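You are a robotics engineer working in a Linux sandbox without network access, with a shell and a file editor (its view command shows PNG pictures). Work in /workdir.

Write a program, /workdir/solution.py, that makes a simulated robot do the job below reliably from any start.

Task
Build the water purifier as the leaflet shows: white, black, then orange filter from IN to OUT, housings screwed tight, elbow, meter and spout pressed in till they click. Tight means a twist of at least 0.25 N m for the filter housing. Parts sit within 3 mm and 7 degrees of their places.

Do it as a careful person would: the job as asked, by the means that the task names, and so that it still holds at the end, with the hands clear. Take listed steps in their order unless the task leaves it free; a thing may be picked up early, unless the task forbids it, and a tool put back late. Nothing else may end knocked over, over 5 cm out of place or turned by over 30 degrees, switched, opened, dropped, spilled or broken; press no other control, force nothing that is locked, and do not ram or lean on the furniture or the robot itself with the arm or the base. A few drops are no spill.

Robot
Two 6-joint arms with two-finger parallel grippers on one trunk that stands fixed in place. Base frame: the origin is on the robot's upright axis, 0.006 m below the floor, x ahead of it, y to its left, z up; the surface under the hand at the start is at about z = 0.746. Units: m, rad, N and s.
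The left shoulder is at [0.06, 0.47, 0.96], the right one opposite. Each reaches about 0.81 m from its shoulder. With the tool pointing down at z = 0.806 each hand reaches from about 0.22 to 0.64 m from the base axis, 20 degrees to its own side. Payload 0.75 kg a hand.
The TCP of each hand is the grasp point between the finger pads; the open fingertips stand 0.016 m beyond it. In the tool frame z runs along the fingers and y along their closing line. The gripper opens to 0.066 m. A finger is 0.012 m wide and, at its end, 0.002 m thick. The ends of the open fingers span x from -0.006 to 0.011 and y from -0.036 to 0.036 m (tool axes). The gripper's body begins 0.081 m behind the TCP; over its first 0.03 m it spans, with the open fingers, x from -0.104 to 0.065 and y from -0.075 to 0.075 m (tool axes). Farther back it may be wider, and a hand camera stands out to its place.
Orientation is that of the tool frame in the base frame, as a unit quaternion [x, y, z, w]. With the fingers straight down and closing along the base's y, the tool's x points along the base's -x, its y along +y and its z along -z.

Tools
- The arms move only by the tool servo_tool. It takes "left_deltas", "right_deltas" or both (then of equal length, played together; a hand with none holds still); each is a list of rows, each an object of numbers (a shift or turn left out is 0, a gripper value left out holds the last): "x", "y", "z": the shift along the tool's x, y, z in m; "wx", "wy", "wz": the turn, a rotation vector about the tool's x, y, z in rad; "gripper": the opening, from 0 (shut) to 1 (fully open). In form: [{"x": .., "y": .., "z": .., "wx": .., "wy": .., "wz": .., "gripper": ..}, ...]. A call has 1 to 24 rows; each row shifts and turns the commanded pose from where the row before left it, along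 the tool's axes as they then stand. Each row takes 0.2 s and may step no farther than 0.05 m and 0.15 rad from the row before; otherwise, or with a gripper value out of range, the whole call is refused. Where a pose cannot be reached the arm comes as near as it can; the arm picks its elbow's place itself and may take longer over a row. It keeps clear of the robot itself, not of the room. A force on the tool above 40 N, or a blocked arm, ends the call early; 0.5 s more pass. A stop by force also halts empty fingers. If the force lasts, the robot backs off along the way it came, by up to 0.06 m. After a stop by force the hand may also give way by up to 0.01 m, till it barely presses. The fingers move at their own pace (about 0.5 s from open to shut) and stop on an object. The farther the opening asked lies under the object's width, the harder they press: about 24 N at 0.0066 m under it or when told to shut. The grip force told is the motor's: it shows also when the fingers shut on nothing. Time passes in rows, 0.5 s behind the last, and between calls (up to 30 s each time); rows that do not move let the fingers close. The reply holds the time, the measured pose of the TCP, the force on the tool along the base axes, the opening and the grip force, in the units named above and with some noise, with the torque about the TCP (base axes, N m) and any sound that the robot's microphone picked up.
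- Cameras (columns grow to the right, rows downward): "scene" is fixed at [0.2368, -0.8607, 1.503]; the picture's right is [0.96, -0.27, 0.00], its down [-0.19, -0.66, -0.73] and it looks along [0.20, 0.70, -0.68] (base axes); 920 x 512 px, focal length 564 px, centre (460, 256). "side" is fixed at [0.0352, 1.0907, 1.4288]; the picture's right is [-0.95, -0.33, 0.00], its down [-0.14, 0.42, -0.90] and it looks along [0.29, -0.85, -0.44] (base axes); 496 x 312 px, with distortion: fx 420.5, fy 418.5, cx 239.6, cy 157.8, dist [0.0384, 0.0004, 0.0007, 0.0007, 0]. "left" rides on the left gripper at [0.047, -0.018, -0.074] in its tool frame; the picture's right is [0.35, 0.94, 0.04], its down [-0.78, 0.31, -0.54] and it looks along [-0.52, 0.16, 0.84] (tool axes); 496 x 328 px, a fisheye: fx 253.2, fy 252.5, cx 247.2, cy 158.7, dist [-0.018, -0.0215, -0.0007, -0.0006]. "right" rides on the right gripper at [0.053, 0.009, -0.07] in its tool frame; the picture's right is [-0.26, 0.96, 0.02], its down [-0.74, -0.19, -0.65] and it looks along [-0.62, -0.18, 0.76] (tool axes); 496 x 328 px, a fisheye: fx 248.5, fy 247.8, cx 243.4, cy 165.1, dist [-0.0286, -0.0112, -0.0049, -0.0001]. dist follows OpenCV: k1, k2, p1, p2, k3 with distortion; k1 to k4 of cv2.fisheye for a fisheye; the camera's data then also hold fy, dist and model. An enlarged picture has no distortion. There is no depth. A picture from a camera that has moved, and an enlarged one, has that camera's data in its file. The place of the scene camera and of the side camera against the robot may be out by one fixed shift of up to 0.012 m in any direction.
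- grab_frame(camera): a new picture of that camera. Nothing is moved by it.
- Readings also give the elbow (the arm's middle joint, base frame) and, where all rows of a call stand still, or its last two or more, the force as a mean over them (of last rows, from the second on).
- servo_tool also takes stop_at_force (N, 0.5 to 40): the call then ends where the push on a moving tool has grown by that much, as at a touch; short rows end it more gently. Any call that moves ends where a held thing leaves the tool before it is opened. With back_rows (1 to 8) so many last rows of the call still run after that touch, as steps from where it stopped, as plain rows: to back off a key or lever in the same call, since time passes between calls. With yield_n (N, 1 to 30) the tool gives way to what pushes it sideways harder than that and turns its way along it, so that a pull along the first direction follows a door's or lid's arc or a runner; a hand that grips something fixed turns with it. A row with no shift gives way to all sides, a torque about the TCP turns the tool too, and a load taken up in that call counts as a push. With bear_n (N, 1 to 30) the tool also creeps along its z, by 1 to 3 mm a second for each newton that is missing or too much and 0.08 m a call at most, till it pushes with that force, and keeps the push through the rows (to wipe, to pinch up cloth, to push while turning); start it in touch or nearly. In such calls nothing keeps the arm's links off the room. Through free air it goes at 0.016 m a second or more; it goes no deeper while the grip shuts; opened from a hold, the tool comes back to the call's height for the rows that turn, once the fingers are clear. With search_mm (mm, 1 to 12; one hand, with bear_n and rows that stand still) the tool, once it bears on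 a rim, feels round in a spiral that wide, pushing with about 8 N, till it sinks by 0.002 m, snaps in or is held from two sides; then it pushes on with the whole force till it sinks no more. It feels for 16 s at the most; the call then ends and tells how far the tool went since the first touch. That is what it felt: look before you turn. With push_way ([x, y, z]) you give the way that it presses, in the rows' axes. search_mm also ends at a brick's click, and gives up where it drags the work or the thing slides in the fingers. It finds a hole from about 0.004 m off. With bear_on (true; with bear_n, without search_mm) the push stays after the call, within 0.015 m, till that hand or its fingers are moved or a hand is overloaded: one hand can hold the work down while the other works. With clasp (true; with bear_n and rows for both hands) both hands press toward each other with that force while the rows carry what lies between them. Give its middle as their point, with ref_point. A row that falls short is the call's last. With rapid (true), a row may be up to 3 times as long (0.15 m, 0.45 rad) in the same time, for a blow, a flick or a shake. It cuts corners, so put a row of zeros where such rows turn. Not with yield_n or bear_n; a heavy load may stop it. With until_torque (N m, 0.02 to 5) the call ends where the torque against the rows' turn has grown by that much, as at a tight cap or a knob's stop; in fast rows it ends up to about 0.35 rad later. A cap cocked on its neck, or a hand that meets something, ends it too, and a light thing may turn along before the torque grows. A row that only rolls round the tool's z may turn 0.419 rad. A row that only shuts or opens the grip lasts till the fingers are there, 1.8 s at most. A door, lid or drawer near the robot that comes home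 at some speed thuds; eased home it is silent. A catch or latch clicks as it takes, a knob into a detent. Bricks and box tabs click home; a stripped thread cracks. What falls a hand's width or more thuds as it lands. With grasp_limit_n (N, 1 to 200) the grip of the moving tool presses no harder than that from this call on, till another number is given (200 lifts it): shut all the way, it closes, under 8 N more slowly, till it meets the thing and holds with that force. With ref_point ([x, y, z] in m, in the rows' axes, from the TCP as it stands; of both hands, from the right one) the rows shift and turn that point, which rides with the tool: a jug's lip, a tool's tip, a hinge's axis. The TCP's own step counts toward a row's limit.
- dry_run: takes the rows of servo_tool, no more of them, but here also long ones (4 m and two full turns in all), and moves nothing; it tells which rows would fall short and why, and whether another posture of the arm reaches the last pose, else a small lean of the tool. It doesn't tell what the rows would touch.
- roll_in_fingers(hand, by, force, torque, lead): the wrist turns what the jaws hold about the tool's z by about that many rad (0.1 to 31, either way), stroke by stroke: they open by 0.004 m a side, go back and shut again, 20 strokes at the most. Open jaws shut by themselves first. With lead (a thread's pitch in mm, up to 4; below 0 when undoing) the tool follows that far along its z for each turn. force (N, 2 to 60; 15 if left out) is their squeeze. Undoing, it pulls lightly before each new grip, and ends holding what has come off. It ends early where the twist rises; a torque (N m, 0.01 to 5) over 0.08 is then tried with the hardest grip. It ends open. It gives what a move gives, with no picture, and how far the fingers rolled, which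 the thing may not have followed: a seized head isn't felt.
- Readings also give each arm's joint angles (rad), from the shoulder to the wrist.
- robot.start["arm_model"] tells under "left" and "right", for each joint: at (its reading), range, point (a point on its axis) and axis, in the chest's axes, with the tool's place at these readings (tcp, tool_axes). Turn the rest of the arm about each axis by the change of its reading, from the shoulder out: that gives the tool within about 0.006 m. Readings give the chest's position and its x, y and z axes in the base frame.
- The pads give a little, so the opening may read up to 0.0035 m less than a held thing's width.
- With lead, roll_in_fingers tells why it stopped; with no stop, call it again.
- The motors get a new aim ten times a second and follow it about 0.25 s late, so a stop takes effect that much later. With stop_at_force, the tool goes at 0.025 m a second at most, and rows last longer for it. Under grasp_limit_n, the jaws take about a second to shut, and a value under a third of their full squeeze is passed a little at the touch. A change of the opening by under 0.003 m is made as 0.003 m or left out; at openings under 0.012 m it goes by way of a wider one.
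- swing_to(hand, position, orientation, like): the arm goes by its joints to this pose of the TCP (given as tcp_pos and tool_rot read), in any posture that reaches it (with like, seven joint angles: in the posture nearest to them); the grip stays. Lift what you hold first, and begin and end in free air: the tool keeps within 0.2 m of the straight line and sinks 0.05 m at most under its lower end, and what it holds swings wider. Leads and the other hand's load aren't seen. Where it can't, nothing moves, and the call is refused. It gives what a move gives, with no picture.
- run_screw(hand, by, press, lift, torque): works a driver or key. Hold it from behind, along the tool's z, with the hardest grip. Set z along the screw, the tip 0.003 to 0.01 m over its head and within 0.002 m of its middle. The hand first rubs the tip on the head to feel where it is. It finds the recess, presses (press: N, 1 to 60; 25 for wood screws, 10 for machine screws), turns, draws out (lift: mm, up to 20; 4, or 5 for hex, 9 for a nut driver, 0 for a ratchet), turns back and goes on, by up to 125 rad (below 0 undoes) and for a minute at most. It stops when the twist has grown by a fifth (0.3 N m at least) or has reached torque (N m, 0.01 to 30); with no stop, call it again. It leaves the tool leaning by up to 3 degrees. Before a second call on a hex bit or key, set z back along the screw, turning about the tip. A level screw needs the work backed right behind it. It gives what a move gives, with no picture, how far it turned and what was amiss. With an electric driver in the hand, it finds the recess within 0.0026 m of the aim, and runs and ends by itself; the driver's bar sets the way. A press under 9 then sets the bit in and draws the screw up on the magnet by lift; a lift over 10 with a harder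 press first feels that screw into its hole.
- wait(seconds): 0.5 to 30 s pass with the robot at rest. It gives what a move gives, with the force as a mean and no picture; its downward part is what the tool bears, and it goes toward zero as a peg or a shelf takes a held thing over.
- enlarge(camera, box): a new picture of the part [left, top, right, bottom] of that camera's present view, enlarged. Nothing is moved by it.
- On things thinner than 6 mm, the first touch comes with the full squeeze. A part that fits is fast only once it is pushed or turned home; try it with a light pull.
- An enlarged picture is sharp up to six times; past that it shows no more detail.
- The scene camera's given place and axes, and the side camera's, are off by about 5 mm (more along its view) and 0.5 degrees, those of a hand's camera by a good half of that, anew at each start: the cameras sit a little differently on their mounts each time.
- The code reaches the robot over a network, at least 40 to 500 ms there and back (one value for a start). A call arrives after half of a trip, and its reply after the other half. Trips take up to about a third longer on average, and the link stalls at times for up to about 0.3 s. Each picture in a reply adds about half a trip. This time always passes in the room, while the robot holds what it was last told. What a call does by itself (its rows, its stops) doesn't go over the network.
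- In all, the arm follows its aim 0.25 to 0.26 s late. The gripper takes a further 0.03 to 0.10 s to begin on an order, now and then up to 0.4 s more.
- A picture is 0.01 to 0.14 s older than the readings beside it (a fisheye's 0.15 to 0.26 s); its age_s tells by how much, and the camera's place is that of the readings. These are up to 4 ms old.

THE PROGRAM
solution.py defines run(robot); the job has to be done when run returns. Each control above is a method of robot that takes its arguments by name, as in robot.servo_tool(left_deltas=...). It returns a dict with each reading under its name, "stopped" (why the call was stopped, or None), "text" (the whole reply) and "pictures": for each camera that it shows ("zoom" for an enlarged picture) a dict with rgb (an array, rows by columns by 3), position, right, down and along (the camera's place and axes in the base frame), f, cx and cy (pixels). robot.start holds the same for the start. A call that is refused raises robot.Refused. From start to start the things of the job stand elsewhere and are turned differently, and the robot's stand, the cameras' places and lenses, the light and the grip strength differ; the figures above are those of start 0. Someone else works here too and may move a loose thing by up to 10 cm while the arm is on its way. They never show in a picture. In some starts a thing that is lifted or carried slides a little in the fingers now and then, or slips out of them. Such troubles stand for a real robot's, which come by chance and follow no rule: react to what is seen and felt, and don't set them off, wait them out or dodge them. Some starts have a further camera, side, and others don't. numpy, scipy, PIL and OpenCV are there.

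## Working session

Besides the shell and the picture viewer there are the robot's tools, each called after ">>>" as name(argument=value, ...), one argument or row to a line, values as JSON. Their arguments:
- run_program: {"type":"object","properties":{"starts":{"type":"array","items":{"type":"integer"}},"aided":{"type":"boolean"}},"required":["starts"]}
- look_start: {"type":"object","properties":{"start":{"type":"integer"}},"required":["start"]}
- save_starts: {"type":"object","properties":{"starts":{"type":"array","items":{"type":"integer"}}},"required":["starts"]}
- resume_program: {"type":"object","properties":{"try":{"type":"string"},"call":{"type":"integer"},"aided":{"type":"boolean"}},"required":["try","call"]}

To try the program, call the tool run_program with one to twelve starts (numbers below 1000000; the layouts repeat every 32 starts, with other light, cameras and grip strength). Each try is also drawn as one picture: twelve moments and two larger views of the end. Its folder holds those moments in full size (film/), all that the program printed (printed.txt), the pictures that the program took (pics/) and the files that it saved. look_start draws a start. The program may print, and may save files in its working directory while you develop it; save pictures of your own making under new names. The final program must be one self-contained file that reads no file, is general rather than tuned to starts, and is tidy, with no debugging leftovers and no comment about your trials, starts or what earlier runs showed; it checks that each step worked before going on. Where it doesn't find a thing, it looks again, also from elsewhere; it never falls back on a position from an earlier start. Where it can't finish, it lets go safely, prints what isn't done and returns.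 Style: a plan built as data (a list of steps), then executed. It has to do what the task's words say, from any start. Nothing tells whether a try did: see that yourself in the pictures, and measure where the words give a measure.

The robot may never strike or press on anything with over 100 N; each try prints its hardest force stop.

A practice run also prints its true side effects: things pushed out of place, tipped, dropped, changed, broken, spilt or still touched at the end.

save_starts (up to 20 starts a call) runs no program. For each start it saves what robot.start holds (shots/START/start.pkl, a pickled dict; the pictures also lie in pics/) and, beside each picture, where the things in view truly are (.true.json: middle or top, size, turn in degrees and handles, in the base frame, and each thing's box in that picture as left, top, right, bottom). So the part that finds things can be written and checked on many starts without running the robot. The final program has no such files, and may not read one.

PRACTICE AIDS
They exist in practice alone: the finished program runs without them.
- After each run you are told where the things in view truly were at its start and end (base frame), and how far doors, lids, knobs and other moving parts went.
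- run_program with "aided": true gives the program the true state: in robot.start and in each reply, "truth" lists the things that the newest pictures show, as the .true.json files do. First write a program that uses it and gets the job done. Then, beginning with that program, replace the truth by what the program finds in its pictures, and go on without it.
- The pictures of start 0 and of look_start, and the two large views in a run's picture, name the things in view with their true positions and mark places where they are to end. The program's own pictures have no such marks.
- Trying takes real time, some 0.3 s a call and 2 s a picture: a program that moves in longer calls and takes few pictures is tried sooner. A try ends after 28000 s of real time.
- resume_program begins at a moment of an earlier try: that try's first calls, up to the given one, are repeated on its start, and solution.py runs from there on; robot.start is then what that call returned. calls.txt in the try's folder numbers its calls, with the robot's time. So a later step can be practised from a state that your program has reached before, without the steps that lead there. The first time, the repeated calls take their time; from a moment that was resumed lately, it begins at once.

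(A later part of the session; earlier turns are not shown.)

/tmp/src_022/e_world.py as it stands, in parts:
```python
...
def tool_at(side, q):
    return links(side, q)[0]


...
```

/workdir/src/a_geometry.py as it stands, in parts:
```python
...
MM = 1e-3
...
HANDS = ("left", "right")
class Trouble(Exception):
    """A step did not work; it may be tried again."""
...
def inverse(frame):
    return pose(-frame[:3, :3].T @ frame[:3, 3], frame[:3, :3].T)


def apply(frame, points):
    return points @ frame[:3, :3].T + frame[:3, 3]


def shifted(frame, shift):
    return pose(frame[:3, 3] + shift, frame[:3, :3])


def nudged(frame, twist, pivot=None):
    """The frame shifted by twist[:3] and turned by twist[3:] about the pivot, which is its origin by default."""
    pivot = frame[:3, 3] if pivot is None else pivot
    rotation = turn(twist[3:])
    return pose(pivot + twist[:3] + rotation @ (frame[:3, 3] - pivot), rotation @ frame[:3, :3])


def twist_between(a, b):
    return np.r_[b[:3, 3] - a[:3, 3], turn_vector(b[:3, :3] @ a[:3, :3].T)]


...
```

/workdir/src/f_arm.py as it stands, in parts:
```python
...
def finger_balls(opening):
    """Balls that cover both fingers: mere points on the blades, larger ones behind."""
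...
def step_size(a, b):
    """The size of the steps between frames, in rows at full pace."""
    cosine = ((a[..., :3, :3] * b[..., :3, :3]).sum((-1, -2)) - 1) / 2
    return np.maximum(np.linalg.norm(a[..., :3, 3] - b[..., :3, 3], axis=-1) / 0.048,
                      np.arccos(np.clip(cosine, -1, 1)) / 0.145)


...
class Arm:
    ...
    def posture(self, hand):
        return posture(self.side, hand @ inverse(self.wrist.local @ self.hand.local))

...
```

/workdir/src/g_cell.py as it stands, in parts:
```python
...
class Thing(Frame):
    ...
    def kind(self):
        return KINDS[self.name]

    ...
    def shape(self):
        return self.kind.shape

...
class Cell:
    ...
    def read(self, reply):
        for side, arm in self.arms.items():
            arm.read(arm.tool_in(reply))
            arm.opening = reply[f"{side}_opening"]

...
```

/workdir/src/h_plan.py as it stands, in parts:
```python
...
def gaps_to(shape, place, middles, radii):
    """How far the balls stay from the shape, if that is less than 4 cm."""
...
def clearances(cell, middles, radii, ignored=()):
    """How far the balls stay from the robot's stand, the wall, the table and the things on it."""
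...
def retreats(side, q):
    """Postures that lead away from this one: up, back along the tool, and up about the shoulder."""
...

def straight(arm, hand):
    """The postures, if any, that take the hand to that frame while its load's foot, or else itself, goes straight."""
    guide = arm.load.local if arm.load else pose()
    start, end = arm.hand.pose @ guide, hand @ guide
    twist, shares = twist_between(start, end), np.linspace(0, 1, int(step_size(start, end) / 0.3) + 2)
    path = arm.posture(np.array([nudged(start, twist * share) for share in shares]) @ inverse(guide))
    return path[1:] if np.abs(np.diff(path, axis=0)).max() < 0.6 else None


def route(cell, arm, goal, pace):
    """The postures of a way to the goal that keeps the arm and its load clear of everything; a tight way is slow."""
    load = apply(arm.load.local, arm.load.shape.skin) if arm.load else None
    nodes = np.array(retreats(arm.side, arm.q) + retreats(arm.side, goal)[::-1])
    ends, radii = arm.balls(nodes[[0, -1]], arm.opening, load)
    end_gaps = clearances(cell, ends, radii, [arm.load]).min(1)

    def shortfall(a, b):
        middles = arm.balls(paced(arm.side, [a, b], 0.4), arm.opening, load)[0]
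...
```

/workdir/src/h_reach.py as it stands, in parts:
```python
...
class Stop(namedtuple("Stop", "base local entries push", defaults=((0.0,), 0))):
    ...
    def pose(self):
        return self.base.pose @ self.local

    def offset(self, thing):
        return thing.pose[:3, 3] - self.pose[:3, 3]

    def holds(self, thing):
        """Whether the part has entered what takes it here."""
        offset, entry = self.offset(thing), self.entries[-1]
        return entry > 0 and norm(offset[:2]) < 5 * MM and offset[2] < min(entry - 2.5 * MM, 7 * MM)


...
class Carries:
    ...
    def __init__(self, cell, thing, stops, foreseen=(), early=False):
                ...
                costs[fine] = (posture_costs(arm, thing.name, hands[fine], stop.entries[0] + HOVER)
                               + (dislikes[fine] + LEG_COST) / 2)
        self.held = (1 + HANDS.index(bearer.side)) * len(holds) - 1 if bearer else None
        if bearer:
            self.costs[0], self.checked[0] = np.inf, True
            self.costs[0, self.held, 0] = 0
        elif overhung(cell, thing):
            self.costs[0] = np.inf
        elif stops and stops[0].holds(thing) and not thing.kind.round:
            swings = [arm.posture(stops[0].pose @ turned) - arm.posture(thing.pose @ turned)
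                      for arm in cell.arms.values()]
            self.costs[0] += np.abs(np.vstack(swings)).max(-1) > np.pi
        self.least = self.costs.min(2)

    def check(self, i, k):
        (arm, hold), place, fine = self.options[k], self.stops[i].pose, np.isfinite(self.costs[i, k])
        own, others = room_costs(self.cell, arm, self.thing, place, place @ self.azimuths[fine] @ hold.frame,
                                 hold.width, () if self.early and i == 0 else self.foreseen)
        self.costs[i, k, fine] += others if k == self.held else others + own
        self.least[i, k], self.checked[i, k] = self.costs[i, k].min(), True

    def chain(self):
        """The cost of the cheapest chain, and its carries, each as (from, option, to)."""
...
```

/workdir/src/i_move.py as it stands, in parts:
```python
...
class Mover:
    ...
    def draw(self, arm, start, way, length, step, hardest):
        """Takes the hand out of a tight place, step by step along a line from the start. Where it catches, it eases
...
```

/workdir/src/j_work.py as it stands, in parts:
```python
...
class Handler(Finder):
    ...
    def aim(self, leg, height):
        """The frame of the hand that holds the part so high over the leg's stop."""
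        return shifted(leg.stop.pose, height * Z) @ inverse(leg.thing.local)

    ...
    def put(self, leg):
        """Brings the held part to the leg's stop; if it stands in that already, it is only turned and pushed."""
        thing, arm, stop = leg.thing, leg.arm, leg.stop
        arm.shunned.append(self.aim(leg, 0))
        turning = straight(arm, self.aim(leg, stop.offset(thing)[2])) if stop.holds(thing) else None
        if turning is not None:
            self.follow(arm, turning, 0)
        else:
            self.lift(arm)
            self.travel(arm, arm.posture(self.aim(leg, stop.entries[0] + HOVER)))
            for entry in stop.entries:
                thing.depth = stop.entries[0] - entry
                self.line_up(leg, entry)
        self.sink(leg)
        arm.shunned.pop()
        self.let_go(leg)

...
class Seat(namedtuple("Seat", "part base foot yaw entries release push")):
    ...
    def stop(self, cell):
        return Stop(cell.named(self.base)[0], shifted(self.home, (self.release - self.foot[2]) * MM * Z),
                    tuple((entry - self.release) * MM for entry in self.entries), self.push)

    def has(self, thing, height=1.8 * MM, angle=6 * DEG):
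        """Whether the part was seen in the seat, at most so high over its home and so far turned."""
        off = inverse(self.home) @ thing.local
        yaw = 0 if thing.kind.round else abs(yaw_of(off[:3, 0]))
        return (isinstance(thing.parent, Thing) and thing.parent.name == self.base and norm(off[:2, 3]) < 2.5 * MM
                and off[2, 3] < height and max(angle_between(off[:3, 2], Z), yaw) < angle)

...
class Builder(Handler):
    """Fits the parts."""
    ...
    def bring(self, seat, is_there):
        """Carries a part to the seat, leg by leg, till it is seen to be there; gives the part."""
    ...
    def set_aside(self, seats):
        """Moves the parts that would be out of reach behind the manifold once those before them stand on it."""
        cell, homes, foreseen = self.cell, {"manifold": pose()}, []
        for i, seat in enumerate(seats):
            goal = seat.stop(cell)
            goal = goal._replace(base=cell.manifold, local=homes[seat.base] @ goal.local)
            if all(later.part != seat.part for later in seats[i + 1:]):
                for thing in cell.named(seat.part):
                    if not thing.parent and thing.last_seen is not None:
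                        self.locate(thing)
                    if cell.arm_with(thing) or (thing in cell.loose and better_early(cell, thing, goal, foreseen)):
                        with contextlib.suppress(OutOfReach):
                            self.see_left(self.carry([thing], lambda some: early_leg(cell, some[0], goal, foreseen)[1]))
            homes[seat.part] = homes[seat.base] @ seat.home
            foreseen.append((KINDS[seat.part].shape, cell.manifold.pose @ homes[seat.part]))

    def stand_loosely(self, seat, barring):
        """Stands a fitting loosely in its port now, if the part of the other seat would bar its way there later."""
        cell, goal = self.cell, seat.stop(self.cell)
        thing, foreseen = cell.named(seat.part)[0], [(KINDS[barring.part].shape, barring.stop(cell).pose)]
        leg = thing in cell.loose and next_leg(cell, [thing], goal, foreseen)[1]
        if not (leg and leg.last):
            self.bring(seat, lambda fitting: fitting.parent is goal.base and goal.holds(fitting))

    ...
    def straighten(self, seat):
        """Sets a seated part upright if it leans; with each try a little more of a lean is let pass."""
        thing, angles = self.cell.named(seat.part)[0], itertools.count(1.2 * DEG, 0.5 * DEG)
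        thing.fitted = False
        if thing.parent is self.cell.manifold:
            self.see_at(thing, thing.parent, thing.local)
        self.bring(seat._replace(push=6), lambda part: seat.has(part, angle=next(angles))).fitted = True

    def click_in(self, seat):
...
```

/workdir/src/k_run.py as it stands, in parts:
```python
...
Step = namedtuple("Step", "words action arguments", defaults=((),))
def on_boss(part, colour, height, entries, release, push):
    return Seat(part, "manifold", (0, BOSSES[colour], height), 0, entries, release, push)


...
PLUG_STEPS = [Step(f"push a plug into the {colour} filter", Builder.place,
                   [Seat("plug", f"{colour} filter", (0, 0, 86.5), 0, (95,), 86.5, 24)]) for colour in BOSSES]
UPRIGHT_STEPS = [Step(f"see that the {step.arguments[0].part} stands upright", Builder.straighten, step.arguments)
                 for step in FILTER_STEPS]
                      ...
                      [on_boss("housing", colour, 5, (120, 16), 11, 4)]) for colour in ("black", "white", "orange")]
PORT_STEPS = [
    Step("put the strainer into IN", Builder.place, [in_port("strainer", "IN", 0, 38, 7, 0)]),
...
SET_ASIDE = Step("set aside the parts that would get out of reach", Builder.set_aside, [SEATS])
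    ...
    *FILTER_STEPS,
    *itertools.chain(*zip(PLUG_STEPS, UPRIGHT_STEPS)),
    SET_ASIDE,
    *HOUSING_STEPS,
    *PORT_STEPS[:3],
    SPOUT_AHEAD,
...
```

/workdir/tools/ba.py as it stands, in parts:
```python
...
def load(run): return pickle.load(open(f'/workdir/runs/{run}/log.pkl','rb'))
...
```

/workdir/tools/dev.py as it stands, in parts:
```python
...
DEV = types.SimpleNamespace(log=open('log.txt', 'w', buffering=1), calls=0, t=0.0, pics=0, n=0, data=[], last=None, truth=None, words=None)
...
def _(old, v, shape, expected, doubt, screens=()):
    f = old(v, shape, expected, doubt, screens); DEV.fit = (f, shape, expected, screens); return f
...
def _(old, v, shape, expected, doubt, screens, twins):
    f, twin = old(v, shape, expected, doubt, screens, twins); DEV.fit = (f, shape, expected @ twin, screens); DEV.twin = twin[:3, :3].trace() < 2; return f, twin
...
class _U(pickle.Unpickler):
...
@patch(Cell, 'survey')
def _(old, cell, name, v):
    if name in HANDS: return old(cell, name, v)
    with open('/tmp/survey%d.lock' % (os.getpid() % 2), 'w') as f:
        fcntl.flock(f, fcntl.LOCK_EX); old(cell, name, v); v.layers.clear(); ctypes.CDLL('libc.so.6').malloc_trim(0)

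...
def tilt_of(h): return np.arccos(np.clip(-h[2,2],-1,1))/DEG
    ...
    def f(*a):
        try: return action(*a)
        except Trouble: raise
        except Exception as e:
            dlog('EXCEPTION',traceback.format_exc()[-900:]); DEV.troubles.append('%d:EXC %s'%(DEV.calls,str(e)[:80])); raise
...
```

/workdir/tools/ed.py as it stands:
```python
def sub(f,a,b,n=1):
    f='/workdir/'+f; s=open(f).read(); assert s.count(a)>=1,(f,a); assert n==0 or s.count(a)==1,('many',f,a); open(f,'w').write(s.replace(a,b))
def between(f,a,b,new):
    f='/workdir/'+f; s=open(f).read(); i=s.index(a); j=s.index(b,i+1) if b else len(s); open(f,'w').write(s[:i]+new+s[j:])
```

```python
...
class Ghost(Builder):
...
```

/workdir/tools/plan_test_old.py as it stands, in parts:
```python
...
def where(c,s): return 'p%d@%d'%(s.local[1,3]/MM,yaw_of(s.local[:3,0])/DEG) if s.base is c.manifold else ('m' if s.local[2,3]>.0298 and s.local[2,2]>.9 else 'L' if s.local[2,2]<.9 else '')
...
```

View /workdir/v/a.png

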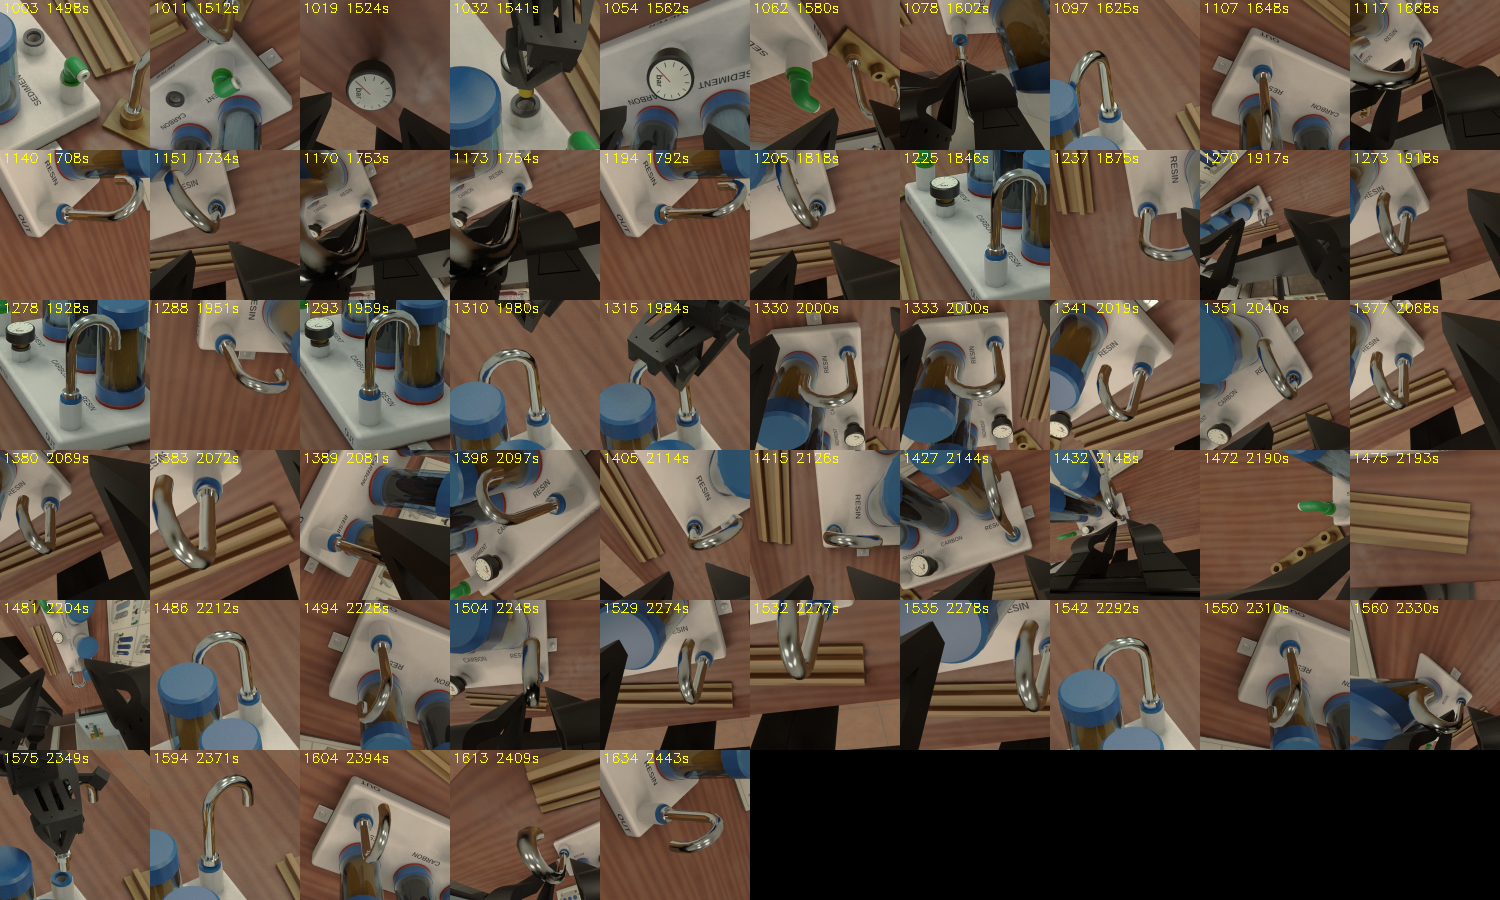

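```bash
cd /workdir && cat tools/ed.py tools/off.py tools/build.sh; cat src/c_models.py | sed -n 1,221p
```

```text
def sub(f,a,b,n=1):
    f='/workdir/'+f; s=open(f).read(); assert s.count(a)>=1,(f,a); assert n==0 or s.count(a)==1,('many',f,a); open(f,'w').write(s.replace(a,b))
def between(f,a,b,new):
    f='/workdir/'+f; s=open(f).read(); i=s.index(a); j=s.index(b,i+1) if b else len(s); open(f,'w').write(s[:i]+new+s[j:])
import os; os.environ['OMP_NUM_THREADS']='1'; os.environ['OPENBLAS_NUM_THREADS']='1'
os.makedirs('/tmp/off',exist_ok=True); os.chdir('/tmp/off')
exec(open('/workdir/tools/lib.py').read()); exec(compile(open('/workdir/tools/dev.py').read(),'dev.py','exec'))
def pic(run,n,name='zoom'):
    p=glob.glob(f'/workdir/runs/{run}/pics/{n:03d}_{name}.png')[0]; d=json.load(open(p[:-4]+'.json')); d={k:np.array(v) if isinstance(v,list) else v for k,v in d.items()}; d['rgb']=cv2.imread(p)[...,::-1].copy(); return d
def state(run,tag): return undump(f'/workdir/runs/{run}/state/{tag}.pkl')
class Fake:
    Refused=Exception
    def __init__(s,run,n=0): s.run=run; s.files=sorted(glob.glob(f'/workdir/runs/{run}/pics/*_zoom.png')); s.i=n
    def enlarge(s,camera,box): s.i+=1; return {'pictures':{'zoom':pic(s.run,int(os.path.basename(s.files[s.i-1])[:3]))}}
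TN={'sealing ring':'ring','filter plug':'plug','inlet strainer':'strainer','flow restrictor':'restrictor','filter housing':'housing','inlet elbow':'elbow','pressure meter':'meter'}
def truth(n):
    out={}
    for f in glob.glob(f'/workdir/shots/{n}/pics/*.true.json'):
        d=json.load(open(f)); d=d if isinstance(d,list) else d['things']
        for t in d: out[(t['name'],tuple(t['centre']))]=(TN.get(t['name'],t['name']),np.array(t['centre']))
    return list(out.values())
def pic_at(run,call):
    calls=[l.split() for l in open(f'/workdir/runs/{run}/calls.txt')]; k=sum(c[3]=='enlarge' for c in calls[:call]); f=sorted(glob.glob(f'/workdir/runs/{run}/pics/*_zoom.png'),key=lambda p:int(os.path.basename(p).split('_')[0]))
    return pic(run,int(os.path.basename(f[k-1]).split('_')[0]))
def cam_at(run,call):
    l=open(f'/workdir/runs/{run}/calls.txt').readlines()[call-1]; return next(n for n in ('scene','side','left','right') if n in l)
def view_at(c,run,call,name):
    p=pic_at(run,call)
    if name in HANDS: c.arms[name].read(picture_pose(p)@inverse(c.arms[name].mount))
    return View(p,c.cameras[name])
def looks(run,what,lo=0,hi=9999):
    out=[]
    for l in open(f'/workdir/runs/{run}/log.txt'):
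        w=l.split()
        if len(w)>4 and w[2]=='see' and what in l and lo<=int(w[0])<=hi: out.append((int(w[0]),w[3]))
    return list(dict.fromkeys(out))
#!/bin/bash
# build.sh [experiment files]: solution.py = sources (+ dev wrapper + experiment)
cd /workdir
if [ -z "$1" ]; then cat src/[a-z]_*.py > solution.py; else cat src/[a-z]_*.py tools/dev.py "$@" > solution.py; fi
python3 -c "compile(open('solution.py').read(),'solution.py','exec')" && wc -l solution.py


def manifold_shape():
    """Its frame: at the foot of the middle boss, x away from the ports, y toward IN, z up."""
    shape, edge = Shape(3.0), 6.3
    shape.colour = "white"
    corners = [(-96.2, -143.7), (36.2, -143.7), (36.2, 143.7), (-96.2, 143.7)]
    levels = (-edge, edge - 30)
    for level in levels:
        shape.loop([(*corner, level) for corner in corners], edge)
    for corner in corners:
        shape.line((*corner, levels[0]), (*corner, levels[1]), edge)
    shape.hull([np.add((*corner, level), edge * unit(way)) for corner in corners for level in levels
                for way in itertools.product((-1, 0, 1), repeat=3) if any(way)])
    shape.paint([(x, y, 0) for x in (-32, 32) for y in (-130, -45, 45, 130)])
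    for (x, y, top), colour in zip(PORTS.values(), ("green", "any", "blue")):
        shape.colour = "white"
        shape.drum(13, 0, top - 4, (x, y, 0), rims=(True, False), painted=False)
        shape.colour = colour
        shape.drum(12, top - 4, top, (x, y, 0), painted=False)
        shape.circle((x, y, top), 8.2)
        shape.paint(ring_of((x, y, top), 10, Z, 6))
    shape.colour = "grey"
    for y in BOSSES.values():
        shape.drum(24.5, 0, 14, (0, y, 0), painted=False)
        shape.face(22.5, 16, 2, (0, y, 0), painted=0)
        shape.drum(7, 16, 32, (0, y, 0), rims=(False, True), painted=False)
    for end in (1, -1):
        shape.hull(list(itertools.product((-44, -16), (140 * end, 170 * end), (-30, -24))))
    return shape


def ring_shape():
    shape = Shape(3.0)
    shape.colour = "red"
    shape.circle((0, 0, 2.5), 27.3, Z, 2.6)
    centres = ring_of((0, 0, 2.5), 27.3, Z, 16)
    for a, b in zip(centres, np.roll(centres, 1, axis=0)):
        shape.rod(a, b, 2.2)
    shape.paint(centres + 2 * Z)
    return shape


def filter_shape(colour):
    shape = Shape(2.5)
    shape.colour = colour
    shape.drum(19, 6, 89, rims=(False, False))
    shape.colour = "grey"
    for low, end in ((0, 0), (89, 95)):
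        shape.drum(19.5, low, low + 6, painted=False)
        shape.circle((0, 0, end), 8.5)
        shape.paint(ring_of((0, 0, end), 14, Z, 6))
    return shape


def plug_shape():
    shape = Shape(2.0)
    shape.colour = "yellow"
    shape.drum(7.1, 0, 8.5, rims=(True, False), painted=False)
    shape.drum(12, 8.5, 16)
    shape.rod((0, 0, 16), (0, 0, 17), 11)
    shape.paint(np.vstack([ring_of((0, 0, 17), 7, Z, 6), ring_of((0, 0, 0), 4, Z, 3)]))
    return shape


def insert_shape(side_colour, end_colour):
    shape = Shape(1.5)
    shape.colour = side_colour
    shape.drum(6.1, 1, 17)
    shape.colour = end_colour
    shape.face(5.2, 18, 1)
    shape.face(5.2, 0, 1, axis=-Z)
    return shape


def meter_shape():
    shape = Shape(2.0)
    shape.colour = "orange"
    shape.drum(6, 0, 17, rims=(True, False))
    shape.drum(9.3, 17, 27.2, rims=(True, False), painted=False)
    shape.colour = "black"
    shape.drum(19, 27.2, 40.3)
    shape.colour = "white"
    shape.face(16.5, 41.7, 1.4)
    return shape


def bend(radius, height, angle, count):
    angles = np.linspace(0, angle, count)
    return np.c_[radius * (1 - np.cos(angles)), 0 * angles, height + radius * np.sin(angles)]


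def elbow_shape():
    shape = Shape(2.0)
    shape.colour = "green"
    shape.drum(6.1, 0, 16.8, rims=(True, False))
    shape.drum(9.5, 16.8, 23.8)
    shape.drum(8.5, 23.8, 32.2, rims=(False, False))
    shape.pipe(bend(8.5, 32.2, np.pi / 2, 9), 8.5)
    shape.drum(8.5, 8.5, 20.3, (0, 0, 40.7), X, rims=(False, True))
    shape.colour = "white"
    shape.drum(7, 20.3, 24.4, (0, 0, 40.7), X, rims=(False, True))
    return shape


def spout_shape():
    shape = Shape(2.5)
    shape.drum(6, 0, 17, rims=(True, False))
    shape.drum(9.5, 17, 24)
    shape.drum(5.9, 24, 84.1, rims=(False, False))
    shape.pipe(bend(24.9, 84.1, np.pi, 25), 5.9)
    shape.drum(5.9, 69.1, 84.1, (49.8, 0, 0), rims=(True, False))
    return shape


def housing_shape():
    shape = Shape(3.5)
    shape.drum(28.5, 16, 100, rims=(False, False))
    shape.colour = "blue"
    shape.drum(29.4, 0, 16)
    shape.circle((0, 0, 0), 26.4)
    shape.drum(29.3, 100, 120)
    shape.face(26.3, 123, 3)
    return shape


def holder_shape():
    shape = Shape(3.0)
    shape.colour = "wood"
    shape.block((-22, 22), (-85, 85), (0, 5))
    for y in HOLDER_SOCKETS:
        shape.drum(13, 5, 23, (0, y, 0), painted=False)
        shape.circle((0, y, 23), 6.5)
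        shape.paint(ring_of((0, y, 23), 9.5, Z, 4))
    return shape


def rack_shape():
    shape = Shape(5.0)
    shape.colour = "wood"
    shape.block((-30, 30), (-125, 125), (0, 4.5))
    for x in (-14, 14):
        shape.block((x - 3.8, x + 3.8), (-125, 125), (4.5, RACK_HEIGHT))
        shape.paint([(x, y, RACK_HEIGHT) for y in (-90, -45, 0, 45, 90)])
    return shape


def leaflet_shape():
    """The board leans back from its foot, which lies along y."""
    shape, up = Shape(12.0), np.array([np.sin(30 * DEG), 0, np.cos(30 * DEG)])
    shape.colour = "white"
    corners = [y * Y + rise * up + 3 * Z for y, rise in ((-210, 0), (210, 0), (210, 297), (-210, 297))]
    shape.loop(corners)
    shape.hull(corners + [(150, y, 0) for y in (-170, 170)])
    shape.paint([y * Y + rise * up + 4 * Z for y, rise in itertools.product((-202, 202), (20, 100, 180, 280))])
    return shape


def fingers_shape(opening):
    """Both fingers in the tool's frame, at an opening in mm."""
    shape = Shape(1.5)
    shape.colour = "black"
    for side in (1, -1):
        corners = (FINGER + (0, opening / 2, 0)) * (1, side, 1)
        for a, b in ((0, 1), (1, 4), (2, 5)):
            shape.line(corners[a], corners[b])
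        shape.hull(corners)
        shape.paint((np.array([(3, 1.2, 5), (0, 2.2, -5), (6, 2.2, -5)]) + (0, opening / 2, 0)) * (1, side, 1))
    return shape


BOSSES = {"white": 90, "black": 0, "orange": -90}
PORTS = {"IN": (-78, 125, 38), "METER": (-78, 45, 20), "OUT": (-78, -125, 38)}
HOLDER_SOCKETS = (-60, 0, 60)
SOCKET_FLOOR = 7
RACK_HEIGHT = 13.8
MANIFOLD_HEIGHT = 30
# Corners of a finger, with y counted outward from half the opening.
FINGER = np.array([(8.45, 0, 16.3), (-1.55, 0, 16.3), (8.45, 1.4, 16.3), (-1.55, 1.4, 16.3), (-18.3, 4.7, -29.7),
                   (14.5, 15.3, -14.7), (19.6, 7, -40), (19, 26, -40), (-21, 6, -40), (-21, 14, -40)])

# A place for the fingers: the point between the pads (mm), the width there, how far that point lies from the
# fingertips, how much it is disliked, the way that the fingers close (None: any way across the part's axis), and the
# height on the part that fingers from above must not pass.
Grip = namedtuple("Grip", "point width bite cost closing floor", defaults=(0, None, None))
# A kind of thing: what points down as it stands or lies, the likeliest first; the ways in which it may be put down;
# whether it is round; and the poses, in its own frame, in which it looks much the same.
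Kind = namedtuple("Kind", "shape downs relays grips round twins", defaults=((-Z,), (), (), False, ()))

FILTER_GRIPS = (Grip((0, 0, 83), 38.5, 10), Grip((0, 0, 65), 38, 10, 0.4))
HOUSING_GRIPS = (Grip((0, 0, 110), 58.6, 10), Grip((0, 0, 85), 57, 10, 0.2), Grip((0, 0, 110), 58.6, 5, 0.8),
                 Grip((0, 0, 35), 57, 5, 1.2), Grip((0, 0, 9), 58.6, 6, 1.5))
INSERT_GRIPS = (Grip((0, 0, 13.5), 12, 4, floor=8),)
ELBOW_GRIPS = (Grip((8, 0, 36.5), 33, 3.5, 0, X), Grip((0, 0, 32), 17, 6, 0, Y))
SPOUT_GRIPS = (Grip((0, 0, 33), 11.8, 6, floor=25.5), Grip((0, 0, 50), 11.8, 6, 0.6), Grip((0, 0, 76), 11.8, 8, 1.2))
ELBOW_DOWNS = (Y - 0.05 * Z, -Y - 0.05 * Z)
ELBOW_TWINS = [pose(0.0407 * Z, turn(np.pi * unit(axis))) @ pose(-0.0407 * Z) for axis in (X, Z, X - Z)]
KINDS = {
    "manifold": Kind(manifold_shape()),
    "leaflet": Kind(leaflet_shape()),
    "holder": Kind(holder_shape()),
    "rack": Kind(rack_shape()),
    "ring": Kind(ring_shape(), (-Z,), (-Z,), (Grip((0, 27.3, 2.5), 5, 2.5, floor=0),), True),
    **{f"{colour} filter": Kind(filter_shape(colour), (-Z, X), (-Z,), FILTER_GRIPS, True) for colour in BOSSES},
    "plug": Kind(plug_shape(), (-Z, Z, X - 0.55 * Z, X), (-Z,), (Grip((0, 0, 13), 24, 3, floor=9.5),), True),
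    "housing": Kind(housing_shape(), (X, -Z, Z), (-Z, X), HOUSING_GRIPS, True, (pose(0.123 * Z, turn(np.pi * X)),)),
    "strainer": Kind(insert_shape("any", "grey"), (-Z, X), (-Z,), INSERT_GRIPS, True),
    "restrictor": Kind(insert_shape("purple", "purple"), (-Z, X), (-Z,), INSERT_GRIPS, True),
    "meter": Kind(meter_shape(), (-Z, Z, X - 0.48 * Z), (-Z,), (Grip((0, 0, 34), 38, 7),), True),
    "elbow": Kind(elbow_shape(), ELBOW_DOWNS, ELBOW_DOWNS, ELBOW_GRIPS, False, ELBOW_TWINS),
    "spout": Kind(spout_shape(), (Y, -Y), (Y, -Y), SPOUT_GRIPS),
}


def resting(shape, down):
    """The pose of a shape that rests on the plane z = 0 with its middle over the origin."""
    rotation = turn_onto(unit(down), -Z)
    middle = rotation @ shape.bounds[0] * (abs(down[2]) < 1)
    lowest = min([(corners @ rotation[2]).min() for corners, _ in shape.hulls] or [(shape.skin @ rotation[2]).min()])
    return pose((-middle[0], -middle[1], -lowest), rotation)
```

```bash
cd /workdir && cat tools/ghost.py; ls runs | tail -50 | tr '\n' ' '; ls shots | tr '\n' ' '; df -h /workdir | tail -1
```

```text
# kinematic stand-in for the robot: perfect motion and sight; for stress-testing the planner. usage: ghost.py lo hi [someone prob] [v]
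exec(open('/workdir/tools/off.py').read())
import collections
POOL=collections.defaultdict(list)
for n in range(16):
    for name,p in truth(n): POOL['filter' if 'filter' in name else 'insert' if name in INSERTS else name].append(p[:2])
START=[pickle.load(open(f'/workdir/shots/{n}/start.pkl','rb')) for n in (0,3)]
def gap_of(c,t,place):
    pts=apply(c.table.pose@place,t.shape.skin)
    g=min(o.shape.distance(apply(inverse(o.pose),pts)).min()+(.012 if o is c.holder and t.name=='elbow' else 0) for o in c.known if o is not t)
    return min([g]+[t.shape.distance(apply(inverse(c.table.pose@place)@o.pose,o.shape.skin)).min() for o in c.loose if o is not t])
def near_sh(p): return min(norm(p[:2]-s[:2]) for s in SHOULDERS.values())
class Ghost(Builder):
    def __init__(s,seed,someone):
        s.r=r=np.random.default_rng(seed); U=r.uniform
        Builder.__init__(s,types.SimpleNamespace(start=START[seed%2],Refused=ZeroDivisionError)); c=s.cell; D=spreads(.5,.1)
        m=P(U(480,600),U(-185,125),30,U(-10,10)); c.manifold.set(c.table,m,D)
        c.leaflet.set(c.table,m@P(U(170,205),U(-60,40),-30,U(-10,10)),D)
        c.holder.set(c.table,m@P(U(-190,-65),U(260,320),-30,U(-35,35)),D)
        c.rack.set(c.table,m@P(U(-200,-175),U(-60,30),-30,U(-10,10)),D)
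        for t,y in zip(c.named('ring'),(-90,0,90)): t.set(c.table,c.rack.local@P(0,y,RACK_HEIGHT),D)
        c.named('spout')[0].set(c.table,c.holder.local@P(0,-60,SOCKET_FLOOR,180),D)
        for t in c.missing:
            pool=POOL['filter' if 'filter' in t.name else 'insert' if t.name in INSERTS else t.name]
            for _ in range(3000):
                p=pool[r.integers(len(pool))]+r.normal(0,.02,2); place=pose(np.r_[p,0],turn(U(0,7)*Z))@resting(t.shape,t.kind.downs[0])
                if near_sh(p)<.75 and p[0]>.245 and gap_of(c,t,place)>.013 and apply(inverse(c.leaflet.local),np.r_[p,0])[0]<.1: break
            t.set(c.table,place,D)
        c.mark_ground(); s.move_at=r.integers(3,24) if U()<someone else -1; s.n=0; s.legs=0; s.worst=(1,None); s.rows=0
        for a in c.arms.values(): a.joints.read=s.parkings[a.side].copy()
        c.panorama=lambda n:None; c.see=lambda v,t:True
        for t in c.things: t.real=None
    def servo(s,arm,rows,**o): return {'stopped':None}
    def set_opening(s,arm,o): arm.opening=o
    def follow(s,arm,path,push=None,**o):
        s.rows+=len(path); q=np.clip(path[-1],LOWEST-.08,HIGHEST+.08)
        if step_size(tool_at(arm.side,q),tool_at(arm.side,path[-1]))>.05: dlog('CLIPPED',path[-1])
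        arm.joints.read=q; return {'stopped':None}
    def confirm(s,leg):
        t=leg.thing; c=s.cell
        if s.n==s.move_at and t in c.loose and t.name not in('ring','spout'):
            s.move_at=-1; mid=apply(t.local,t.shape.bounds[0])*(1,1,0)
            for _ in range(50):
                a=s.r.uniform(0,7); to=mid+s.r.uniform(.04,.1)*np.array([np.cos(a),np.sin(a),0]); place=pose(to,turn(s.r.uniform(-.6,.6)*Z))@pose(-mid)@t.local
                if near_sh(to)<.77 and to[0]>.24 and gap_of(c,t,place)>.012:
                    t.local=place; raise Trouble('SOMEONE moved the '+t.name)
    def approach(s,leg):
        s.n+=s.n!=s.move_at; Builder.approach(s,leg)
    def close_on(s,leg): leg.arm.opening=leg.hold.width-MM; s.legs+=1
    def see_load(s,*a): return True
    def sink(s,leg):
        leg.thing.depth=max(leg.stop.entries[0],SOCKET_DEPTH); s.glide(leg.arm,s.aim(leg,0),0); leg.thing.clicked=leg.stop.push>=30
    def see_at(s,t,base,local): t.set(base,local,SEAT_DOUBT); return True
    def screw_down(s,leg,stroke): s.strokes=getattr(s,'strokes',[])+[round(stroke/DEG)]
    def locate(s,t,guess=None): return False
def one(seed,someone):
    DEV.troubles=[]; DEV.calls=seed; w=Ghost(seed,someone); t=time.process_time(); res='ok'
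    for i,step in enumerate(PLAN):
        if i<4: continue
        dlog('STEP',i,step.words); m=attempt(w,step)
        if m: res='FAIL %d %s'%(i,step.words[:30]); break
    return w,res,time.process_time()-t
def draw(w,name='a'):
    c=w.cell; im=np.full((560,900,3),255,np.uint8); f=lambda p:(int(450-p[1]*700),int(660-p[0]*700))
    for t in c.known:
        for p in apply(t.pose,np.vstack([t.shape.edges[:,:3]]+([t.shape.skin] if len(t.shape.rods) else []))): cv2.circle(im,f(p),0,(0,0,0) if not t.fitted else (0,150,0))
        if t.name in PARTS and not t.fitted: cv2.putText(im,t.name[:5],f(t.pose[:3,3]),0,.4,(255,0,0))
    for p in SHOULDERS.values(): cv2.circle(im,f(p),int(.75*700),(200,200,200))
    return im
if __name__=='__main__' and len(sys.argv)>2:
    ATTEMPTS=6; DEV.log=open('/tmp/off/ghost%s.txt'%sys.argv[1],'w',buffering=1)
    for seed in range(int(sys.argv[1]),int(sys.argv[2])):
        w,res,t=one(seed,float(sys.argv[3]) if len(sys.argv)>3 else 0)
        tr=collections.Counter(x.split(':')[1][:38] for x in DEV.troubles)
        print(seed,res,w.legs,getattr(w,'strokes',''),'%.0fs'%t,dict(tr) if tr else '',flush=True)
022_start9 023_start0 023_start12 023_start13 023_start14 023_start15 023_start2 023_start3 023_start5 023_start6 023_start8 024_start14 024_start2 025_start2 025_start3 025_start5 026_start1 026_start10 026_start11 026_start32 026_start34 026_start35 026_start37 026_start4 026_start7 026_start9 027_start16 027_start17 027_start18 027_start19 027_start20 027_start21 028_start20 028_start52 028_start84 029_start84 030_start22 030_start23 030_start24 030_start25 030_start26 031_start27 031_start28 031_start29 031_start30 031_start31 032_start23 032_start27 032_start28 032_start31 0 1 10 11 12 13 14 15 2 3 4 5 6 7 8 9 /dev/vda        252G  9.6G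   72G  12% /
```

```bash
cd /workdir && cat > /tmp/e.py <<'EOF'
exec(open('/workdir/tools/ed.py').read())
sub('src/h_plan.py','''def route(cell, arm, goal, pace):''','''def free_turn(cell, arm, hand):
    """The postures, if any, that turn the load where it stands and keep it and the arm clear of everything."""
    path = straight(arm, hand)
    if path is None:
        return None
    balls = arm.balls(np.vstack([arm.q, path]), arm.opening, apply(arm.load.local, arm.load.shape.skin))
    gaps = clearances(cell, *balls, [arm.load])
    return path if (gaps > np.minimum(gaps[[0, -1]].min(0), 0.01) - 3 * MM).all() else None


def route(cell, arm, goal, pace):''')
sub('src/j_work.py','''turning = straight(arm, self.aim(leg, stop.offset(thing)[2])) if''','''turning = free_turn(self.cell, arm, self.aim(leg, stop.offset(thing)[2])) if''')
sub('src/j_work.py','''        self.bring(seat._replace(push=6), lambda part: seat.has(part, angle=next(angles))).fitted = True
''','''        with contextlib.suppress(OutOfReach):
            self.bring(seat._replace(push=6), lambda part: seat.has(part, angle=next(angles)))
        thing.fitted = seat.has(thing)
        if not thing.fitted:
            raise Trouble(f"the {thing.name} cannot be set upright")
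''')
between('src/k_run.py','UPRIGHT_STEPS =','PORT_STEPS = [','''MIDDLE_FIRST = ("black", "white", "orange")
UPRIGHT_STEPS = [Step(f"see that the {colour} filter stands upright", Builder.straighten,
                      [on_boss(f"{colour} filter", colour, 16, (32,), 16, 6)]) for colour in MIDDLE_FIRST]
HOUSING_STEPS = [Step(f"screw a housing tight over the {colour} filter", Builder.screw_on,
                      [on_boss("housing", colour, 5, (120, 16), 11, 4)]) for colour in MIDDLE_FIRST]
''')
sub('src/j_work.py','self.bring(seat._replace(push=6), lambda','self.bring(seat, lambda')
sub('src/k_run.py','''    *itertools.chain(*zip(PLUG_STEPS, UPRIGHT_STEPS)),
    SET_ASIDE,
    *HOUSING_STEPS,
''','''    *PLUG_STEPS,
    SET_ASIDE,
    *itertools.chain(*zip(UPRIGHT_STEPS, HOUSING_STEPS)),
''')
sub('tools/ghost.py','''        s.rows+=len(path);''','''        c=s.cell; who=[f.name for f in traceback.extract_stack()[-4:-1] if f.name not in('glide','<lambda>','_')]
        qs=np.vstack([arm.q,path]); qs=np.vstack([qs,(qs[1:]+qs[:-1])/2]); m,r=arm.balls(qs,arm.opening,apply(arm.load.local,arm.load.shape.skin) if arm.load else None); n0=len(finger_balls(0))+len(arm.body)
        for t in c.known:
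            if t is arm.load or t.parent is arm.load: continue
            g=gaps_to(t.shape,t.pose,m,r); ends=np.minimum(g[0],g[len(path)]); bad=np.where(g.min(0)<ends-3*MM,g.min(0),1); k=bad.argmin()
            if bad[k]<2*MM and not (arm.load and k>=n0 and k<len(r)-6 and t.name in('manifold','holder','ring','plug')):
                who=[f.name for f in traceback.extract_stack() if f.name in('lift','put','line_up','approach','back_off','travel','park','sink')]
                s.near.append('%s/%s/%s/%s %.0f'%(who[-1],arm.load and arm.load.name[:5],t.name[:8],'tip' if k<len(finger_balls(0)) else 'body' if k<n0 else 'fore' if k>=len(r)-6 else 'load',bad[k]/MM))
        s.rows+=len(path);''')
sub('tools/ghost.py','s.n=0; s.legs=0;','s.n=0; s.near=[]; s.legs=0;')
sub('tools/ghost.py',"dict(tr) if tr else '',flush","dict(tr) if tr else '',w.near or '',flush")
sub('tools/ghost.py',"def one(seed",'''_ft=free_turn
def free_turn(*a):
    p=_ft(*a)
    if p is None: DEV.troubles.append('0:noturn '+a[1].load.name)
    return p
def one(seed''')
sub('tools/dev.py','''def _(old, cell, name, v):
    if name in HANDS: return old(cell, name, v)''','''def _(old, cell, name, v, **k):
    if name in HANDS: return old(cell, name, v, **k)''')
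sub('tools/dev.py','''old(cell, name, v); v.layers''','''old(cell, name, v, **k); v.layers''')
EOF
python3 /tmp/e.py && (timeout 500 python3 tools/ghost.py 0 20 0.5 > /tmp/g0.txt 2>&1 & timeout 500 python3 tools/ghost.py 20 40 0.5 > /tmp/g1.txt 2>&1; wait; cat /tmp/g0.txt /tmp/g1.txt | cut -c1-330)
```

```text
0 ok 23 [95, 35, 125] 61s  
1 FAIL 18 screw a housing tight over the 14 [105] 28s {'no free way for arm': 4, 'housing needs another hold': 1, 'housing was not found': 1} 
2 ok 21 [95, 75, 135] 34s  
3 ok 22 [115, 65, 165] 39s {'SOMEONE moved white filter': 1} 
4 ok 24 [21, 55, 55] 68s  
5 ok 23 [45, 105, 45] 29s {'SOMEONE moved plug': 1} ['travel/None/housing/tip -9', 'travel/None/plug/tip 1']
6 ok 24 [85, 45, 115] 58s  
7 ok 23 [85, 115, 45] 28s {'noturn elbow': 1} ['travel/None/housing/tip -10', 'travel/None/plug/tip 1']
8 ok 23 [115, 155, 85] 46s {'SOMEONE moved housing': 1} 
9 ok 23 [55, 21, 75] 39s  
10 ok 23 [75, 21, 105] 32s  
20 ok 20 [85, 75, 135] 33s {'SOMEONE moved strainer': 1} 
21 ok 22 [21, 85, 65] 69s {'noturn elbow': 1} 
22 ok 22 [115, 45, 165] 36s  
23 ok 24 [35, 75, 75] 30s  
24 ok 23 [85, 75, 115] 77s {'noturn elbow': 1} 
25 ok 22 [165, 95, 165] 46s {'SOMEONE moved plug': 1, 'noturn elbow': 1} ['travel/elbow/spout/tip -1']
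26 ok 22 [95, 35, 145] 58s {'noturn elbow': 1} 
27 ok 21 [75, 35, 105] 27s  
28 ok 24 [65, 95, 21] 35s {'noturn elbow': 1} 
29 ok 21 [95, 95, 125] 30s {'SOMEONE moved housing': 1} 
30 ok 22 [85, 75, 135] 29s {'noturn elbow': 1} 
```

```bash
cd /workdir && cat > /tmp/e.py <<'EOF'
exec(open('/workdir/tools/ed.py').read())
between('src/h_plan.py','def straight(arm, hand):','def route(cell','''def straight(arm, start, end, hand):
    """The postures, if any, in which the hand, at that frame on a guide, takes the guide straight from start to end."""
    twist, shares = twist_between(start, end), np.linspace(0, 1, int(step_size(start, end) / 0.3) + 2)
    path = arm.posture(np.array([nudged(start, twist * share) for share in shares]) @ hand)
    return path[1:] if np.abs(np.diff(path, axis=0)).max() < 0.6 else None


def free_turn(cell, arm, thing, hand, width, stop):
    """The postures, if any, that turn a part within the stop that it stands in, and keep clear of everything."""
    path = straight(arm, thing.pose, shifted(stop.pose, stop.offset(thing)[2] * Z), hand)
    if path is None:
        return None
    gaps = clearances(cell, *arm.balls(path, width, apply(inverse(hand), thing.shape.skin)), [thing])
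    return path if (gaps > np.minimum(gaps[[0, -1]].min(0), 0.01) - 3 * MM).all() else None


''')
sub('src/j_work.py','''turning = free_turn(self.cell, arm, self.aim(leg, stop.offset(thing)[2])) if stop.holds(thing) else None''',
'''hand = inverse(thing.local)
        turning = free_turn(self.cell, arm, thing, hand, arm.opening, stop) if stop.holds(thing) else None''')
sub('src/i_move.py','''        path = straight(arm, hand)
''','''        """Takes the hand to that frame while its load's foot, or else the hand itself, goes straight."""
        guide = arm.load.local if arm.load else pose()
        path = straight(arm, arm.hand.pose @ guide, hand @ guide, inverse(guide))
''')
sub('src/h_reach.py','''        elif stops and stops[0].holds(thing) and not thing.kind.round:
            swings = [arm.posture(stops[0].pose @ turned) - arm.posture(thing.pose @ turned)
                      for arm in cell.arms.values()]
            self.costs[0] += np.abs(np.vstack(swings)).max(-1) > np.pi
''','')
sub('src/h_reach.py','''        self.costs[i, k, fine] += others if k == self.held else others + own
''','''        self.costs[i, k, fine] += others if k == self.held else others + own
        if i == 1 and not self.thing.kind.round and self.stops[1].holds(self.thing):
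            self.costs[1, k] += free_turn(self.cell, arm, self.thing, hold.frame, hold.width, self.stops[1]) is None
''')
sub('tools/ghost.py',"if p is None: DEV.troubles.append('0:noturn '+a[1].load.name)","if p is None and traceback.extract_stack()[-2].name=='put': DEV.troubles.append('0:noturn '+a[1].load.name)")
EOF
python3 /tmp/e.py; grep -n "straight(" src/*.py; cat > /tmp/t.py <<'EOF'
import sys; sys.argv=sys.argv[:1]
exec(open('/workdir/tools/ghost.py').read())
ATTEMPTS=1
_route=route
def route(cell,arm,goal,pace):
    try: return _route(cell,arm,goal,pace)
    except Trouble:
        print('NOWAY',arm.side,arm.load and arm.load.name,np.round(arm.q,2).tolist(),np.round(goal,2).tolist(),tool_at(arm.side,arm.q)[:3,3]/MM,tool_at(arm.side,goal)[:3,3]/MM,tilt_of(tool_at(arm.side,arm.q)),tilt_of(tool_at(arm.side,goal)))
        load = apply(arm.load.local, arm.load.shape.skin) if arm.load else None
        for q in retreats(arm.side,arm.q)+retreats(arm.side,goal):
            m,r=arm.balls(q,arm.opening,load); g=clearances(cell,m,r,[arm.load]); print('%.0f(%d)'%(g.min()/MM,g.argmin()),end=' ')
        print(); cv2.imwrite('/workdir/v/a.png',draw(W[0])); sys.exit()
W=[]
_i=Ghost.__init__
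def ini(s,*a): W.append(s); _i(s,*a)
Ghost.__init__=ini
one(1,.5)
EOF
python3 /tmp/t.py; tail -5 /tmp/off/log.txt
```

```text
src/h_plan.py:52:def straight(arm, start, end, hand):
src/h_plan.py:61:    path = straight(arm, thing.pose, shifted(stop.pose, stop.offset(thing)[2] * Z), hand)
src/i_move.py:47:        path = straight(arm, arm.hand.pose @ guide, hand @ guide, inverse(guide))
NOWAY left housing [0.27, 0.43, 2.23, -1.1, 1.02, 2.56] [-0.66, 0.34, 1.37, 0.55, 0.94, 2.21] [390.2 405.1 815.5] [ 546.5  198.6 1027.1] 49.99999999991002 39.99999999999999
7(168) 6(169) 31(170) 40(0) 40(0) 5(229) 40(0) 40(0) 5(159) 40(0) 40(0) 40(0) 26(217) 40(0) 40(0) 40(0) 40(0) 40(0) 40(0) 40(0) 40(0) 40(0) 40(0) 40(0) 
   1    0.0 STEP 17 see that the white filter stands upright
   1    0.0 STEP 18 screw a housing tight over the white filter
   1    0.0 LEG housing 2.1 0.1s left  tilt 50>40 w59 from [397.8 354.1 775.4] to [ 0. 90. 11.] yaw -80 True
   1    0.0 LEG housing 2.0 0.0s left held tilt 50>40 w59 from [397.8 354.1 809.4] to [ 0. 90. 11.] yaw 10 True
   1    0.0 TROUBLE no free way for the arm
```

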